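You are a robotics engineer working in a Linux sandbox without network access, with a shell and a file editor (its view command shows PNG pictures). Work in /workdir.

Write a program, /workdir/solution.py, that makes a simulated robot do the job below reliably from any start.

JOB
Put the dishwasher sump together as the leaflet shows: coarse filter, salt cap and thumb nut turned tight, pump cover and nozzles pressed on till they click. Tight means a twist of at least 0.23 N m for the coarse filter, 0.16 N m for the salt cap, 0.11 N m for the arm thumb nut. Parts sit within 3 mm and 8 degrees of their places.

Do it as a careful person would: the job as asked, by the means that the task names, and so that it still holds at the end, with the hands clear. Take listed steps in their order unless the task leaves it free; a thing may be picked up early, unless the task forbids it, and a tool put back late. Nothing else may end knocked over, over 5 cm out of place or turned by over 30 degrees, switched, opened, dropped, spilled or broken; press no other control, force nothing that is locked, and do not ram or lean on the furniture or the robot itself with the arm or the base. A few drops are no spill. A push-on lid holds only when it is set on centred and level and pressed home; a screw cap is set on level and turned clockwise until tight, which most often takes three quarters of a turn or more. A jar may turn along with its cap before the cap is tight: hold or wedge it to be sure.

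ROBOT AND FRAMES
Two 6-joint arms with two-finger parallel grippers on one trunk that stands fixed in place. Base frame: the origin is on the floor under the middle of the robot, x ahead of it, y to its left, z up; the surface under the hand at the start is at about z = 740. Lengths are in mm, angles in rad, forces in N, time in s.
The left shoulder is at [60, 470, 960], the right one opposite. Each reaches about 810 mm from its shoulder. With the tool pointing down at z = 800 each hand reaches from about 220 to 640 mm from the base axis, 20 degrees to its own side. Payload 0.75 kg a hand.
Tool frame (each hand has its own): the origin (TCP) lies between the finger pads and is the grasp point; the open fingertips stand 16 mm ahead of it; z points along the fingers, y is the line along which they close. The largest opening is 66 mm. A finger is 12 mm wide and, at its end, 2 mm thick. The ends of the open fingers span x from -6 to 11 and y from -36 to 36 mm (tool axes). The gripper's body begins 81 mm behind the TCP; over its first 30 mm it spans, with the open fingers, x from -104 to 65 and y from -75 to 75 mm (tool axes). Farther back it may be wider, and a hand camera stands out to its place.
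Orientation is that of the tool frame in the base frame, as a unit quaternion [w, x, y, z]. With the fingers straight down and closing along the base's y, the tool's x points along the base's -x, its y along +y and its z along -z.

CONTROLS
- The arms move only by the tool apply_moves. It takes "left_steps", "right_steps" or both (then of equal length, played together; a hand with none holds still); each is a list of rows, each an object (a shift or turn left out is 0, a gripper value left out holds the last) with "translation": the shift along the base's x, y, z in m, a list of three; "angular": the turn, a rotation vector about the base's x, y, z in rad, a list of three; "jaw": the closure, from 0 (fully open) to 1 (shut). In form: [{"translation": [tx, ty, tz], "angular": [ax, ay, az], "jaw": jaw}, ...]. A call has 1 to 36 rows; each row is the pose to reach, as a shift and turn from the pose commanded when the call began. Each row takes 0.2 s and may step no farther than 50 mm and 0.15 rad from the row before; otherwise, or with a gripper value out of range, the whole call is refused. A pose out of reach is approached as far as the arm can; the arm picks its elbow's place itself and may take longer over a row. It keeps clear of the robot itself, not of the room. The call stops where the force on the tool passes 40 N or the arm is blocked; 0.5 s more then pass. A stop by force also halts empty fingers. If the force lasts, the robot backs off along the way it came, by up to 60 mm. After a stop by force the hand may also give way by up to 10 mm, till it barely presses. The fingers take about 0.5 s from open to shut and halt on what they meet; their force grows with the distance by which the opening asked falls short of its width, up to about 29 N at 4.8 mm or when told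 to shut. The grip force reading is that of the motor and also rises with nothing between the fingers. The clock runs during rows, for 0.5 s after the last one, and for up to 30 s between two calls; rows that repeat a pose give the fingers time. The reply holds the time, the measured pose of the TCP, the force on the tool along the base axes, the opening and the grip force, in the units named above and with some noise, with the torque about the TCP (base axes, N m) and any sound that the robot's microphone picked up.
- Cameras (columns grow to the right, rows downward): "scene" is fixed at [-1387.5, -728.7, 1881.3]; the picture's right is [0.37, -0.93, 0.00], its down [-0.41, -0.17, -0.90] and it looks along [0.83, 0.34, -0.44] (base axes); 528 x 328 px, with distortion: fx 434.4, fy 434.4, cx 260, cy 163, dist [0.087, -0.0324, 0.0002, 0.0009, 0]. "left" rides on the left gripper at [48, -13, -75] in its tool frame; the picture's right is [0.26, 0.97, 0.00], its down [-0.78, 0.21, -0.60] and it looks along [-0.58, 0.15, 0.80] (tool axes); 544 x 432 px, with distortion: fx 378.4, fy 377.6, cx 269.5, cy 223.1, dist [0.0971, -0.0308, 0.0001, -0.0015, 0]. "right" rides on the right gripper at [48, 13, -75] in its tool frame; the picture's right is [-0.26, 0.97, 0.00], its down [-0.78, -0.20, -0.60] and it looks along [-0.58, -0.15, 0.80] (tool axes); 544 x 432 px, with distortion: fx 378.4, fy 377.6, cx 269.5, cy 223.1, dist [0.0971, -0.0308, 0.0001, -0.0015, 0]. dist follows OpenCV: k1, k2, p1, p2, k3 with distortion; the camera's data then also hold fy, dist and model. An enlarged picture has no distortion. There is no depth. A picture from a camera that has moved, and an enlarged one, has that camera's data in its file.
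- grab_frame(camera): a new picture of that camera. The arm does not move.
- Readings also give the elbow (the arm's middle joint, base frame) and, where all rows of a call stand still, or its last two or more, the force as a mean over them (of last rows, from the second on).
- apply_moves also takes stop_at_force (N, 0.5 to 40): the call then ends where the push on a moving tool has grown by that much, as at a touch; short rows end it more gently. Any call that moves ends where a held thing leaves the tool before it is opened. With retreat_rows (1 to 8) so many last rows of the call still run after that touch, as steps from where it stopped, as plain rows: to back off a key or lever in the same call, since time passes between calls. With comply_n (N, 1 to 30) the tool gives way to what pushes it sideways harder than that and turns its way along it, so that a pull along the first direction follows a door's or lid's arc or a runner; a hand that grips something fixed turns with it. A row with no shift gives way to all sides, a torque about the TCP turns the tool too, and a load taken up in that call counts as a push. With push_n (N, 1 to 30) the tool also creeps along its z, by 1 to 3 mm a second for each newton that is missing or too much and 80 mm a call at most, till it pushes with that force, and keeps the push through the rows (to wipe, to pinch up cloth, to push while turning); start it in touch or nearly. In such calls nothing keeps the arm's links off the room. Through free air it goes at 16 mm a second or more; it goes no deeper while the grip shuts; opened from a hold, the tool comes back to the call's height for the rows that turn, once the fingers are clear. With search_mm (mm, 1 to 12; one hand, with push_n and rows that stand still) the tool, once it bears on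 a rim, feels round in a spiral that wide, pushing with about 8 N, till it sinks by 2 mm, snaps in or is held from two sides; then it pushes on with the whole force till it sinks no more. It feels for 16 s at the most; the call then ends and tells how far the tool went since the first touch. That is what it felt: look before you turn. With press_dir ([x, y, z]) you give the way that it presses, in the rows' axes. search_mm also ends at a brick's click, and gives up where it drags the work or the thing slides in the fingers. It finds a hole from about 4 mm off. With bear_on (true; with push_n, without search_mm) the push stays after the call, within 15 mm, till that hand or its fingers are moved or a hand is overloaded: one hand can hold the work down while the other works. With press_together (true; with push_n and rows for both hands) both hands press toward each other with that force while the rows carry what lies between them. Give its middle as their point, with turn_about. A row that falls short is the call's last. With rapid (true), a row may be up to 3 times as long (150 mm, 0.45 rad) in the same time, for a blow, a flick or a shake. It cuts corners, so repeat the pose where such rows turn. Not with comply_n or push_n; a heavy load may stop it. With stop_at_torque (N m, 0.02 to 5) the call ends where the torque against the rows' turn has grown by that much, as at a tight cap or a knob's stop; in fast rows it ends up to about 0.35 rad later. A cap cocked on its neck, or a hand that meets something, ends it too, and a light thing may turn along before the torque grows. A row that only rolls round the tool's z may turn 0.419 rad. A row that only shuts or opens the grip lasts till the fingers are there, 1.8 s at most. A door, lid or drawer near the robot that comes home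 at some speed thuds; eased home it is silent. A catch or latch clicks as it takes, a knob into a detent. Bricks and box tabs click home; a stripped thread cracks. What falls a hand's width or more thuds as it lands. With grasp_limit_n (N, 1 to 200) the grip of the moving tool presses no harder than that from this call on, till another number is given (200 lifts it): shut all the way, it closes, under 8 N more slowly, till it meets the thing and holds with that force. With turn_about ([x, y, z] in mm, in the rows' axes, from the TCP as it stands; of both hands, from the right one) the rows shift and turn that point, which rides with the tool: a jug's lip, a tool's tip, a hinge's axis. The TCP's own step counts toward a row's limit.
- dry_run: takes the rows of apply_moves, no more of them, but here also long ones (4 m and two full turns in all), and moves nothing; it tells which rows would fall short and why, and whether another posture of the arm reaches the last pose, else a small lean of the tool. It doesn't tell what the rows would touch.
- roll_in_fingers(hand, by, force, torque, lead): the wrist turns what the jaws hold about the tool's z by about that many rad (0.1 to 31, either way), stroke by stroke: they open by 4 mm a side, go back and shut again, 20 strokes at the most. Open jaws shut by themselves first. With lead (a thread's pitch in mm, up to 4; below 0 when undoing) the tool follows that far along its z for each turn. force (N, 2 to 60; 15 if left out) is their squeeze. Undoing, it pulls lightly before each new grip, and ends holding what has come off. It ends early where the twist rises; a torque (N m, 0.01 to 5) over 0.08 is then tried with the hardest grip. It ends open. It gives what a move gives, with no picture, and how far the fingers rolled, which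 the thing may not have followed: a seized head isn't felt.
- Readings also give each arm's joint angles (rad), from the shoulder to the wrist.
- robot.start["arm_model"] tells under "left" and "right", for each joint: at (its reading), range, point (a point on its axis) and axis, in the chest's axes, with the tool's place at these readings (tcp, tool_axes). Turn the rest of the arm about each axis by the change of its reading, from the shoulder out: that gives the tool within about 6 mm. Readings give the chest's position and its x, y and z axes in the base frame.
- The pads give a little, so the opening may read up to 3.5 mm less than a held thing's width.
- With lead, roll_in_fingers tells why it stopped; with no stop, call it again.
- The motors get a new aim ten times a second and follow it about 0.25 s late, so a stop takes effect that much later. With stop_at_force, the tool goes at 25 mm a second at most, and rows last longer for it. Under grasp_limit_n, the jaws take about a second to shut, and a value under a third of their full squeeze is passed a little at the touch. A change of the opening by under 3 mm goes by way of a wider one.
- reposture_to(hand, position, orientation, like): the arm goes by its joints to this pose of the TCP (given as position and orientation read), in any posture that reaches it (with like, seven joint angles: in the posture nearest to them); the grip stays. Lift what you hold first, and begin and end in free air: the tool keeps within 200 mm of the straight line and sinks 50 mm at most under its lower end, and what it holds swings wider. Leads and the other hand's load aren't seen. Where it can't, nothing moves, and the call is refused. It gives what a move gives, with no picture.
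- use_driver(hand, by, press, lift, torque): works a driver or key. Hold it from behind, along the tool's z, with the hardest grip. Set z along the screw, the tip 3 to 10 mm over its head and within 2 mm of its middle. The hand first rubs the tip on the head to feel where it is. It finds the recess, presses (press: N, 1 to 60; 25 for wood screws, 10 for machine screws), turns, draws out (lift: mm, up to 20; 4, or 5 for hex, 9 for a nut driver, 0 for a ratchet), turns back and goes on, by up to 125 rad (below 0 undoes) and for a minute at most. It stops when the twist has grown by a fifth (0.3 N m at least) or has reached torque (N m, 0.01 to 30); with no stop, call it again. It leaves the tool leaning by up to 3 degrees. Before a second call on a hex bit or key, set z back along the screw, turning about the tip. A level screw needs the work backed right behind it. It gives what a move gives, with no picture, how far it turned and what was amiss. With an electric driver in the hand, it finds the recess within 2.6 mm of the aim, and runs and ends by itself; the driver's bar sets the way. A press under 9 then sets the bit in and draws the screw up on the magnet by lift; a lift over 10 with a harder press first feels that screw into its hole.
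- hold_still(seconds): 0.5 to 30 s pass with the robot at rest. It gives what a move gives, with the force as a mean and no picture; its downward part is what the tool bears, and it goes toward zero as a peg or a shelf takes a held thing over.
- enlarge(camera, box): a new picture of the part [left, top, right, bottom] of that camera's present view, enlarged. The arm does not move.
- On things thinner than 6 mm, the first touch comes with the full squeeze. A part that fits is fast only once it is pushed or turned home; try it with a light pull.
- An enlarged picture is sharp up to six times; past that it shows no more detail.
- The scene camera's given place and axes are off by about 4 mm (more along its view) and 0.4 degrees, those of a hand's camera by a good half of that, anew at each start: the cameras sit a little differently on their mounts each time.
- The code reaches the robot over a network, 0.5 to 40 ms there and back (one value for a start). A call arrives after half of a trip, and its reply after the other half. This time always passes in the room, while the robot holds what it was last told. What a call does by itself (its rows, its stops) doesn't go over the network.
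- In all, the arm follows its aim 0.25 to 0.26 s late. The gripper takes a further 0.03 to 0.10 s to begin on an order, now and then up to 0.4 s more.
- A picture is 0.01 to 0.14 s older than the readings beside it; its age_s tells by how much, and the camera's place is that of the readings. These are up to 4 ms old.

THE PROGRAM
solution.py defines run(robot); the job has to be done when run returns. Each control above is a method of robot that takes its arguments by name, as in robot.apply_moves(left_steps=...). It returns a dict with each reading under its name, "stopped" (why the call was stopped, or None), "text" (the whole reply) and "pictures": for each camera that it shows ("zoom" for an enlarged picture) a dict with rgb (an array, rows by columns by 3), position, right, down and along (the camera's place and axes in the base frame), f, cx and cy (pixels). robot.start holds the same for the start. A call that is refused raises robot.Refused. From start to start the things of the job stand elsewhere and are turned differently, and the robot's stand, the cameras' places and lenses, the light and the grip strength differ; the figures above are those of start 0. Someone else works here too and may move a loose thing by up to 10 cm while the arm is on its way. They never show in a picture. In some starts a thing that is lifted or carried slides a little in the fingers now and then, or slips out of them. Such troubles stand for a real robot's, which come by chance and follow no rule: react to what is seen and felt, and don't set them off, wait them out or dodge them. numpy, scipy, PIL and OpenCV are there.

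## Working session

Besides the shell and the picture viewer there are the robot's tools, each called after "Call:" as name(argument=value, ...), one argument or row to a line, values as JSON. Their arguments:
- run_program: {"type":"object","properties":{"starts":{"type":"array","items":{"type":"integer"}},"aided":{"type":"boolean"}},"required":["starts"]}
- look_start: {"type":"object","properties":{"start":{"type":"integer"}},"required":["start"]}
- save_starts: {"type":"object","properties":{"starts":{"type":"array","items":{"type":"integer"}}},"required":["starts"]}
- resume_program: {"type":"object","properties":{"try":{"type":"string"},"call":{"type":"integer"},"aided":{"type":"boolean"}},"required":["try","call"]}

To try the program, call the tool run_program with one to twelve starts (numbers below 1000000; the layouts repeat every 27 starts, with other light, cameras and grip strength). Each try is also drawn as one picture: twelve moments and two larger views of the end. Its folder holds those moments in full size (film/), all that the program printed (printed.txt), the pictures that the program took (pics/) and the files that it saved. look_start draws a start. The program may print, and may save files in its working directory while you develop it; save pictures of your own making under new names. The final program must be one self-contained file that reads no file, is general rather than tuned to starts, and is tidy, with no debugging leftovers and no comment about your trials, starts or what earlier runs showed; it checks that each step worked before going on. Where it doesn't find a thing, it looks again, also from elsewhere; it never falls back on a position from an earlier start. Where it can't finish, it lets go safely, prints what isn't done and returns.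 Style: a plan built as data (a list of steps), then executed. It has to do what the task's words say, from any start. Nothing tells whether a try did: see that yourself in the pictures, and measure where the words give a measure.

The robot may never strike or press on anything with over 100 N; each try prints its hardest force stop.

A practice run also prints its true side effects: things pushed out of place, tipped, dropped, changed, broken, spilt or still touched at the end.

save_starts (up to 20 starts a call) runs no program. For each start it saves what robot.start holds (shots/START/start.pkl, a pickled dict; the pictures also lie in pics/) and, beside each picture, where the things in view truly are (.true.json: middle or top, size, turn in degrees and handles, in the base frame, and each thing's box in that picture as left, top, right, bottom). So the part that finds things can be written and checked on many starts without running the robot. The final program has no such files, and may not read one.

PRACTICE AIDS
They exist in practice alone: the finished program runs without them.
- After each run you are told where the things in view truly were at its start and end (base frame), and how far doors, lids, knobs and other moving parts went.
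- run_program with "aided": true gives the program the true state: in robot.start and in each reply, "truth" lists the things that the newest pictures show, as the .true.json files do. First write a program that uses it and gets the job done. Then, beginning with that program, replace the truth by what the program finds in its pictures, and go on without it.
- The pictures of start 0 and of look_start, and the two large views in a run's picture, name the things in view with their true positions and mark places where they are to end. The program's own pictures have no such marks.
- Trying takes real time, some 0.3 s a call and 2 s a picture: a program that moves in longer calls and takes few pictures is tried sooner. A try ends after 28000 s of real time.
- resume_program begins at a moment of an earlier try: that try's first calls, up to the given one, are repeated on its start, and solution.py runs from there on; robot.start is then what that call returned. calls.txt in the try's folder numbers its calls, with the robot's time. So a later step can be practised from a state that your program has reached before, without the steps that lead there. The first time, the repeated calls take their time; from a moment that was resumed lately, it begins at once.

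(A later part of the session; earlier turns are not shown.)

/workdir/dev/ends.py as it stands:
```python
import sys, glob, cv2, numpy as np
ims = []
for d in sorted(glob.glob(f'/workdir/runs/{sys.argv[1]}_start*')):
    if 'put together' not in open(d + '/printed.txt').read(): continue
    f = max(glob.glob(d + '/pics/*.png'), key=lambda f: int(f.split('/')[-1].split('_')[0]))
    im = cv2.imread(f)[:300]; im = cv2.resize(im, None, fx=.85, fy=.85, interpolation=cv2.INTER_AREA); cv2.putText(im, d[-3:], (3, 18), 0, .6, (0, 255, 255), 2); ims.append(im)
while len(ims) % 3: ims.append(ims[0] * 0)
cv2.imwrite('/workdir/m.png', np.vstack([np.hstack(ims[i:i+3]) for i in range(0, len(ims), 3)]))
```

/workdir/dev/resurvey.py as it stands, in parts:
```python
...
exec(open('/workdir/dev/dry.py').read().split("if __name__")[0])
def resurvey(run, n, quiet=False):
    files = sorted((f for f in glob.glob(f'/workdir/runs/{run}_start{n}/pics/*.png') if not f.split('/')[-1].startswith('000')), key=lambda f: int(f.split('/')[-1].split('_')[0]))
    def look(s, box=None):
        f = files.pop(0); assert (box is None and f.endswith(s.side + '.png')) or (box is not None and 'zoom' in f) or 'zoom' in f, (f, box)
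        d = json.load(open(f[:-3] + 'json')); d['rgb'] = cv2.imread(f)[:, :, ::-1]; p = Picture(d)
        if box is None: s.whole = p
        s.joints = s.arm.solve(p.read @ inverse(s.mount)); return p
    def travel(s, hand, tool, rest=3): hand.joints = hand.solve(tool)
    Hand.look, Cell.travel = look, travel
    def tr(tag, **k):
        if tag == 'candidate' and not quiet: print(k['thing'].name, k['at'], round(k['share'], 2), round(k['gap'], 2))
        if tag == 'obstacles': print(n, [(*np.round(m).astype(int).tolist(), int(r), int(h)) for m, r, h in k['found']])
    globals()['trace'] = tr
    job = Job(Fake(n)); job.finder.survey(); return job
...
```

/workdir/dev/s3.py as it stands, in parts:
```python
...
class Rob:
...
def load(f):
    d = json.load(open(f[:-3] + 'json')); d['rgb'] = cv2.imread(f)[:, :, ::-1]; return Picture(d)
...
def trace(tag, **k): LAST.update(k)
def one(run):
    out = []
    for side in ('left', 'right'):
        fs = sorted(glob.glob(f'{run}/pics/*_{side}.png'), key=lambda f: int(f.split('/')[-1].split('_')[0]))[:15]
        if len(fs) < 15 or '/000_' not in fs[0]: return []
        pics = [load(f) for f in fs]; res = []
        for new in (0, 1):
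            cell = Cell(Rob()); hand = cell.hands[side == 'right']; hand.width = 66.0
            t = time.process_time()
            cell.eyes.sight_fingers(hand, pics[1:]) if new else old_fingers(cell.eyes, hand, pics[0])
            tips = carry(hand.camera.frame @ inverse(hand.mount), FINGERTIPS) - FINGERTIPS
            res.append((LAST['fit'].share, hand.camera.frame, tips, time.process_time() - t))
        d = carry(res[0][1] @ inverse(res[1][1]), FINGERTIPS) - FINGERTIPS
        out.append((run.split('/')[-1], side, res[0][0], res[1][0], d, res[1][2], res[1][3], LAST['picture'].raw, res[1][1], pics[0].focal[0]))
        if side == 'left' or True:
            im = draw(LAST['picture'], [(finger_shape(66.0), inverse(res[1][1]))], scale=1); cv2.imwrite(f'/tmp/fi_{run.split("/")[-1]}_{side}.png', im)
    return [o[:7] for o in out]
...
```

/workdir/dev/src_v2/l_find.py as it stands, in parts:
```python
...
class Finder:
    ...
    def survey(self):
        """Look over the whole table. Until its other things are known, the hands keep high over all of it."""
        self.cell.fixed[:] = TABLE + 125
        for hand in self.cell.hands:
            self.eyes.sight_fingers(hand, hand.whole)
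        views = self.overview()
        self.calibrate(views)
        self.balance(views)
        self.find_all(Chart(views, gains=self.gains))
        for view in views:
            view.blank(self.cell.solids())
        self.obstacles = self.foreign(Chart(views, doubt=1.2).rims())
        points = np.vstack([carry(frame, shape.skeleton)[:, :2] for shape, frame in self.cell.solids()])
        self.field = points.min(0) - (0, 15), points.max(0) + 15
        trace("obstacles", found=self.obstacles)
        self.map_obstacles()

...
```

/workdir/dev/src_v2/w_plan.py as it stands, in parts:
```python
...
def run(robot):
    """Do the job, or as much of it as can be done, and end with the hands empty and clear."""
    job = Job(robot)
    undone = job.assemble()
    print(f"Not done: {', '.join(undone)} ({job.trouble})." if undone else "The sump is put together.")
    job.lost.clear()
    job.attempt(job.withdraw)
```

Call:
save_starts(
  starts=[512,513,514,515,516,517,518,519,520,521,522,523],
)

```text
shots/512: start.pkl, pics/000_scene.true.json, pics/000_right.true.json, pics/000_left.true.json
shots/513: start.pkl, pics/000_scene.true.json, pics/000_right.true.json, pics/000_left.true.json
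shots/514: start.pkl, pics/000_scene.true.json, pics/000_right.true.json, pics/000_left.true.json
shots/515: start.pkl, pics/000_scene.true.json, pics/000_right.true.json, pics/000_left.true.json
shots/516: start.pkl, pics/000_scene.true.json, pics/000_right.true.json, pics/000_left.true.json
shots/517: start.pkl, pics/000_scene.true.json, pics/000_right.true.json, pics/000_left.true.json
shots/518: start.pkl, pics/000_scene.true.json, pics/000_right.true.json, pics/000_left.true.json
shots/519: start.pkl, pics/000_scene.true.json, pics/000_right.true.json, pics/000_left.true.json
shots/520: start.pkl, pics/000_scene.true.json, pics/000_right.true.json, pics/000_left.true.json
shots/521: start.pkl, pics/000_scene.true.json, pics/000_right.true.json, pics/000_left.true.json
shots/522: start.pkl, pics/000_scene.true.json, pics/000_right.true.json, pics/000_left.true.json
shots/523: start.pkl, pics/000_scene.true.json, pics/000_right.true.json, pics/000_left.true.json
```

```bash
cd /workdir && python3 - <<'E'
s = open('dev/s3.py').read()
s = s.replace("def one(run):\n    out = []\n", """def one(run):
    out = []; n = run.split('start')[-1]
    if os.path.exists(f'/workdir/shots/{n}/start.pkl'): Rob.start = pickle.load(open(f'/workdir/shots/{n}/start.pkl', 'rb'))
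    elif os.path.exists(run + '/log.pkl'): Rob.start = pickle.load(open(run + '/log.pkl', 'rb'))[0][2]
    else: return []
    if 'rgb' not in Rob.start['pictures']['left'] or Rob.start.get('time', 0) > 1: return []
""").replace("; hand.width = 66.0", "").replace("pics[0])\n", "hand.whole)\n")
open('dev/s3.py', 'w').write(s)
E
python3 dev/s3.py '0[234]*' > /tmp/s3.txt; wc -l /tmp/s3.txt; grep '<<<' /tmp/s3.txt; echo; awk '$6<0.99' /tmp/s3.txt; grep 515 /tmp/s3.txt
```

```text
96 /tmp/s3.txt
023_start22    left  old 0.99 new 0.90 old-new [-3.86  0.93  9.46] new-nominal [ 2.37  1.28 -8.86] 0.1s <<<
023_start22    right old 0.97 new 0.86 old-new [-1.2   0.56 -4.94] new-nominal [ 2.35 -1.67  5.97] 0.1s <<<
025_start1     left  old 0.95 new 0.53 old-new [-5.52  2.8  10.09] new-nominal [  6.96  -4.48 -10.05] 0.1s <<<
025_start22    left  old 0.99 new 0.67 old-new [-2.34  3.48  6.79] new-nominal [ 0.83 -1.31 -6.18] 0.1s <<<
025_start4     left  old 1.00 new 0.85 old-new [-3.1  -0.89  2.99] new-nominal [ 1.29  1.63 -2.61] 0.1s <<<
025_start9     left  old 0.96 new 0.44 old-new [ 2.21 -0.32 -1.53] new-nominal [0. 0. 0.] 0.1s <<<
030_start31    right old 0.75 new 1.00 old-new [-2.55 -2.51  5.53] new-nominal [ 4.61  2.89 -3.57] 0.1s <<<
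035_start225   left  old 0.72 new 1.00 old-new [ 2.38  1.26 -6.71] new-nominal [-2.11 -3.26  4.3 ] 0.1s <<<

023_start22    left  old 0.99 new 0.90 old-new [-3.86  0.93  9.46] new-nominal [ 2.37  1.28 -8.86] 0.1s <<<
023_start22    right old 0.97 new 0.86 old-new [-1.2   0.56 -4.94] new-nominal [ 2.35 -1.67  5.97] 0.1s <<<
025_start1     left  old 0.95 new 0.53 old-new [-5.52  2.8  10.09] new-nominal [  6.96  -4.48 -10.05] 0.1s <<<
025_start22    left  old 0.99 new 0.67 old-new [-2.34  3.48  6.79] new-nominal [ 0.83 -1.31 -6.18] 0.1s <<<
025_start4     left  old 1.00 new 0.85 old-new [-3.1  -0.89  2.99] new-nominal [ 1.29  1.63 -2.61] 0.1s <<<
025_start9     left  old 0.96 new 0.44 old-new [ 2.21 -0.32 -1.53] new-nominal [0. 0. 0.] 0.1s <<<
multiprocessing.pool.RemoteTraceback: 
"""
Traceback (most recent call last):
  File "/workdir/dev/s3.py", line 21, in one
    if 'rgb' not in Rob.start['pictures']['left'] or Rob.start.get('time', 0) > 1: return []
                    ~~~~~~~~~~~~~~~~~~~~~^^^^^^^^
KeyError: 'left'
"""

The above exception was the direct cause of the following exception:

Traceback (most recent call last):
  File "/workdir/dev/s3.py", line 41, in <module>
    for o in p.imap(one, runs):
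             ~~~~~~^^^^^^^^^^^
KeyError: 'left'
```

```bash
cd /workdir && sed -i "s/if 'rgb' not in Rob.start\['pictures'\]\['left'\] or/if 'rgb' not in Rob.start['pictures'].get('left', {}) or/" dev/s3.py && timeout 100 python3 dev/s3.py '039*' '041*' '042*' '044*' > /tmp/s3b.txt; wc -l /tmp/s3b.txt; grep '<<<' /tmp/s3b.txt; echo; awk '$6<0.99' /tmp/s3b.txt; grep 515 /tmp/s3b.txt; cut -c1-14 /tmp/s3.txt | cut -c1-3 | uniq -c | tr '\n' ' '; grep -c OUTLOOKS runs/023_start22/solution.py runs/025_start1/solution.py runs/030_start31/solution.py
python3 - <<'E'
import cv2, numpy as np
n = ['044_start515_left', '041_start330_left', '041_start340_left', '035_start225_left', '030_start31_right', '025_start9_left']
ims = [cv2.imread(f'/tmp/fi_{x}.png') for x in n]
for x, im in zip(n, ims): cv2.putText(im, x, (3, 18), 0, .6, (0, 0, 255), 2)
cv2.imwrite('/workdir/m.png', np.vstack([np.hstack(ims[:3]), np.hstack(ims[3:])]))
E
```

```text
96 /tmp/s3b.txt
041_start330   left  old 0.87 new 1.00 old-new [-2.27  3.16  7.11] new-nominal [ 1.38 -1.89 -3.11] 0.1s <<<
041_start340   left  old 0.54 new 1.00 old-new [-0.64  3.18  6.08] new-nominal [-2.43 -2.97 -3.33] 0.2s <<<
042_start506   right old 0.91 new 1.00 old-new [-2.12 -3.22  6.83] new-nominal [ 0.62  3.07 -1.48] 0.1s <<<
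044_start515   left  old 0.88 new 1.00 old-new [-2.31  3.31  7.06] new-nominal [ 1.86 -1.85  1.36] 0.1s <<<

044_start515   left  old 0.88 new 1.00 old-new [-2.31  3.31  7.06] new-nominal [ 1.86 -1.85  1.36] 0.1s <<<
044_start515   right old 0.97 new 1.00 old-new [0.   0.   0.01] new-nominal [-1.83 -1.03  1.8 ] 0.1s 
      2 023       8 025      10 026       4 030       8 031      12 032      24 034      24 035       4 036 runs/023_start22/solution.py:0
runs/025_start1/solution.py:0
runs/030_start31/solution.py:0
```

View /workdir/m.png

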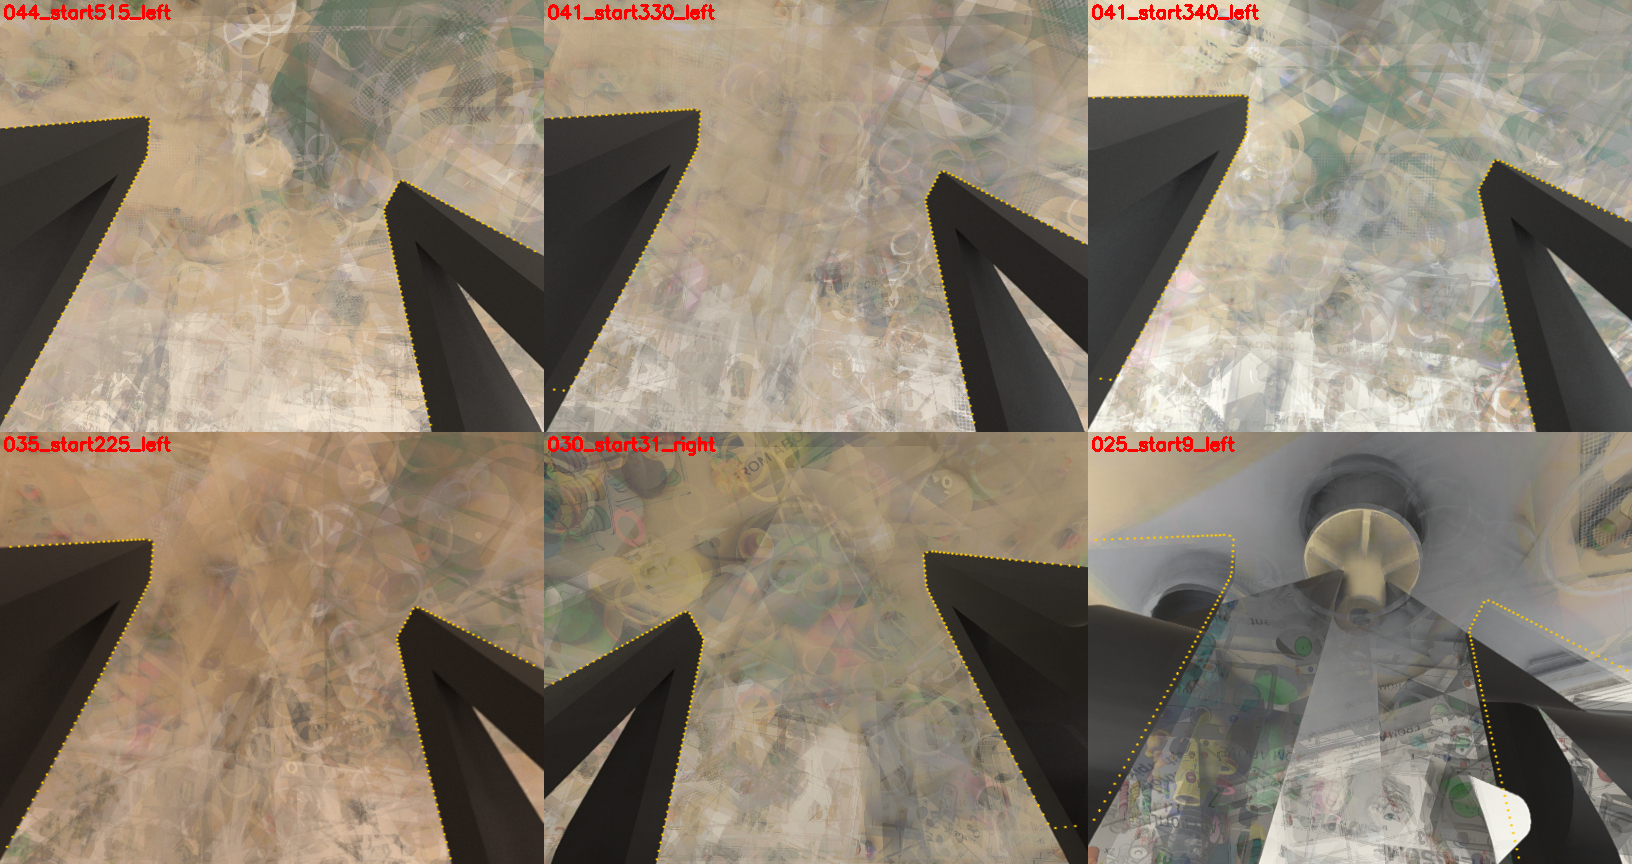

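```bash
cd /workdir && python3 dev/clean.py && diff dev/clean_v2.py solution.py; (timeout 150 python3 dev/resurvey.py 044 515 2>&1 | tail -22) & (timeout 150 python3 dev/resurvey.py 042 506 2>&1 | tail -22); wait
```

```text
unused def run
undefined set()
lines 2371 longest 121 over 125: 0 over 120: 1
12a13
> from copy import copy
243a245,250
>     def showing(self, image):
>         """A picture through the same lens that shows this image."""
>         other = copy(self)
>         other.raw = np.asarray(image, np.uint8)
>         return other
> 
1034,1035c1041,1043
<     def sight_fingers(self, hand, picture):
<         """The dark fingers against what lies behind them tell how the camera sits on its mount."""
---
>     def sight_fingers(self, hand, pictures):
>         """The dark fingers tell how the camera sits on its mount. A blend of many pictures shows them against an
>         even ground; they are first fitted to it in black and white, where their creases can't pass for their outline."""
1036a1045,1047
>         blend = pictures[0].showing(np.quantile([picture.raw for picture in pictures], 0.65, axis=0))
>         mask = cv2.threshold(blend.raw.max(2), 0, 255, cv2.THRESH_OTSU)[1]
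>         silhouette = blend.showing(np.dstack([mask] * 3))
1039c1050
<         for reach in (22, 14, 8, 5, 3):
---
>         for picture, reach in zip([silhouette] * 4 + [blend], (36, 22, 12, 6, 3)):
1854,1855d1864
<         for hand in self.cell.hands:
<             self.eyes.sight_fingers(hand, hand.whole)
1856a1866,1867
>         for hand in self.cell.hands:
>             self.eyes.sight_fingers(hand, [view.picture for view in views if view.hand is hand])
    ~~~~~~~~~~~~~^^^^^^^^^^^^^^^^^^^^^^^^^^^^^^^^
  File "/workdir/src/l_find.py", line 245, in find_all
    self.find(thing, self.candidates(thing, chart, [0], LOOKS[thing.name].heights)[:5], 0.5)
    ~~~~~~~~~^^^^^^^^^^^^^^^^^^^^^^^^^^^^^^^^^^^^^^^^^^^^^^^^^^^^^^^^^^^^^^^^^^^^^^^^^^^^^^^
  File "/workdir/src/l_find.py", line 266, in find
    share, frame, view = self.examine(thing, frame)
                         ~~~~~~~~~~~~^^^^^^^^^^^^^^
  File "/workdir/src/l_find.py", line 288, in examine
    options.append((self.eyes.measure(hand, picture, thing), rolled))
                    ~~~~~~~~~~~~~~~~~^^^^^^^^^^^^^^^^^^^^^^
  File "/workdir/src/g_eyes.py", line 71, in measure
    return fit_shape(picture, thing.shape, frame, doubt, self.scenery(hand, thing.shape, frame, thing))
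  File "/workdir/src/b_view.py", line 167, in fit_shape
    best, outline = Fit(prior, np.zeros((6, 6)), np.zeros(6), 0.0, 0), Outline(picture, shape, prior, others)
                                                                       ~~~~~~~^^^^^^^^^^^^^^^^^^^^^^^^^^^^^^^
  File "/workdir/src/b_view.py", line 74, in __init__
    points, tangents = shape.edges(inverse(frame)[:3, 3], self.step)
                       ~~~~~~~~~~~^^^^^^^^^^^^^^^^^^^^^^^^^^^^^^^^^^
  File "/workdir/src/a_geom.py", line 176, in edges
    angle = np.linspace(0, 2 * math.pi, int(2 * math.pi * radius / spacing) + 4, endpoint=False)
                                        ~~~^^^^^^^^^^^^^^^^^^^^^^^^^^^^^^^^
ValueError: cannot convert float NaN to integer
spray arm [412. -56. 740.] 0.84 0.23
flat screen [658. 148. 740.] 0.9 0.25
seal [472. 164. 749.] 1.0 1.08
coarse filter [ 672. -326.  740.] 0.81 0.47
salt cap [ 424. -298.  740.] 0.69 0.66
fine filter [390. 202. 740.] 0.88 0.12
pump cover [ 548. -290.  740.] 0.72 0.14
bearing ring [ 680. -226.  740.] 0.85 0.84
blue nozzle [460. -36. 740.] 0.86 1.26
blue nozzle [ 506. -134.  740.] 0.92 1.22
orange nozzle [490. 104. 740.] 0.94 0.94
orange nozzle [ 520. -206.  740.] 0.95 0.84
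thumb nut [350. -60. 740.] 0.65 0.39
impeller [ 744. -360.  740.] 0.8 0.26
506 [(416, -470, 18, 0), (416, -538, 18, 3), (416, -470, 18, 3), (418, -402, 18, 3), (512, -524, 14, 15), (512, -522, 14, 18), (686, 264, 20, 21), (498, 266, 28, 42), (500, 266, 28, 42), (686, 346, 16, 60), (688, 346, 14, 60), (684, 344, 14, 63), (502, 346, 14, 66), (590, 276, 16, 72), (416, 304, 14, 75), (590, 332, 22, 75), (590, 334, 22, 75), (592, 332, 22, 75), (568, 484, 18, 102), (502, -408, 14, 111), (586, -408, 14, 114), (670, -408, 14, 114)]
```

```bash
cd /workdir && python3 dev/ends.py 044
```

```text
(no output)
```

View /workdir/m.png

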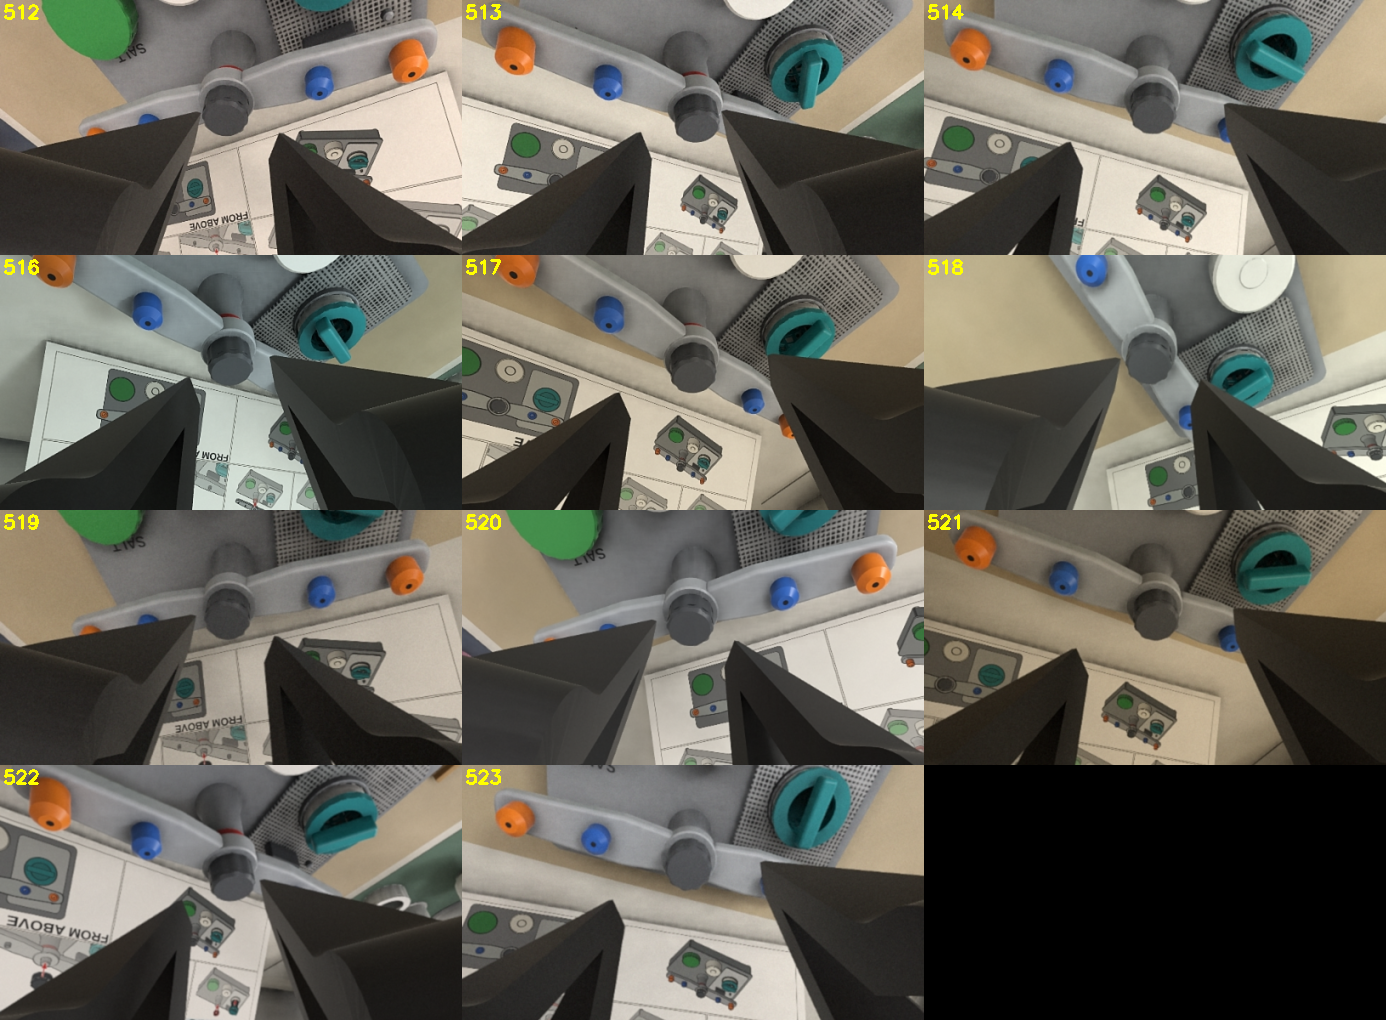

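```bash
cd /workdir && sed -e "s|        if box is None: s.whole = p|        if box is None: s.whole = p\n        far = math.dist(p.read[:3, 3], (s.arm.tool(s.joints) @ s.mount)[:3, 3])\n        if far > 25: print('MISMATCH', f.split('/')[-1], s.side, 'recorded at', p.read[:3, 3], 'wanted', (s.arm.tool(s.joints) @ s.mount)[:3, 3])|" dev/resurvey.py > dev/resurvey2.py
(timeout 100 python3 dev/resurvey2.py 044 515 2>&1 | grep -v "^ " | head -30 > /tmp/a.txt) & (sed "s|^def resurvey|exec(open('/workdir/dev/src_v2/g_eyes.py').read()); exec(open('/workdir/dev/src_v2/l_find.py').read())\ndef resurvey|" dev/resurvey2.py > dev/resurvey3.py; timeout 100 python3 dev/resurvey3.py 042 506 2>&1 | cut -c1-200 | tail -18 > /tmp/b.txt); wait; cat /tmp/a.txt; echo; cat /tmp/b.txt
```

```text
spray arm [296. -68. 740.] 0.85 0.17
MISMATCH 082_zoom.png left recorded at [445.7 216.2 961.8] wanted [483.54 194.24 968.82]
flat screen [520. 196. 740.] 0.88 0.58
seal [360. 112. 749.] 1.0 1.04
coarse filter [ 636. -228.  740.] 0.71 0.27
salt cap [386.  28. 740.] 0.78 0.68
fine filter [288. 224. 740.] 0.93 0.57
pump cover [ 522. -214.  740.] 0.72 0.4
bearing ring [ 376. -248.  740.] 0.82 0.92
MISMATCH 102_zoom.png left recorded at [ 248.6 -305.   970.6] wanted [315.41 239.27 967.91]
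Traceback (most recent call last):
ValueError: cannot convert float NaN to integer

spray arm [414. -58. 740.] 0.84 0.21
flat screen [658. 150. 740.] 0.91 0.24
seal [474. 164. 749.] 1.0 1.09
coarse filter [ 672. -326.  740.] 0.81 0.47
salt cap [ 424. -298.  740.] 0.7 0.64
fine filter [390. 202. 740.] 0.88 0.12
pump cover [ 548. -288.  740.] 0.71 0.22
bearing ring [ 680. -226.  740.] 0.83 0.8
blue nozzle [460. -36. 740.] 0.87 1.25
blue nozzle [ 506. -134.  740.] 0.92 1.23
orange nozzle [490. 104. 740.] 0.94 0.94
orange nozzle [ 520. -206.  740.] 0.95 0.81
thumb nut [350. -60. 740.] 0.65 0.39
impeller [ 744. -360.  740.] 0.75 0.19
506 [(418, -536, 18, 0), (418, -468, 18, 0), (418, -536, 18, 3), (418, -402, 18, 3), (512, -522, 20, 15), (686, 266, 20, 21), (498, 268, 28, 45), (684, 346, 14, 63), (502, 346, 14, 66), (590, 278, 16,
```

```bash
cd /workdir && python3 - <<'E'
p = 'src/g_eyes.py'; s = open(p).read()
old = '''        even ground; they are first fitted to it in black and white, where their creases can't pass for their outline."""'''
new = '''        even ground. It is first taken in black and white, where their creases can't pass for their outline."""'''
assert s.count(old) == 1; open(p, 'w').write(s.replace(old, new))
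E
python3 dev/clean.py && cp solution.py dev/clean_v3.py && python3 -c "
import importlib.util, sys
spec = importlib.util.spec_from_file_location('solution', '/workdir/solution.py'); m = importlib.util.module_from_spec(spec); sys.modules['solution'] = m; spec.loader.exec_module(m); print(m.run)"; grep -c "trace(" solution.py; df -h /workdir | tail -1
```

```text
unused def run
undefined set()
lines 2371 longest 120 over 125: 0 over 120: 0
<function run at 0x7f5485b028e0>
0
/dev/vda        252G   26G   57G  31% /
```

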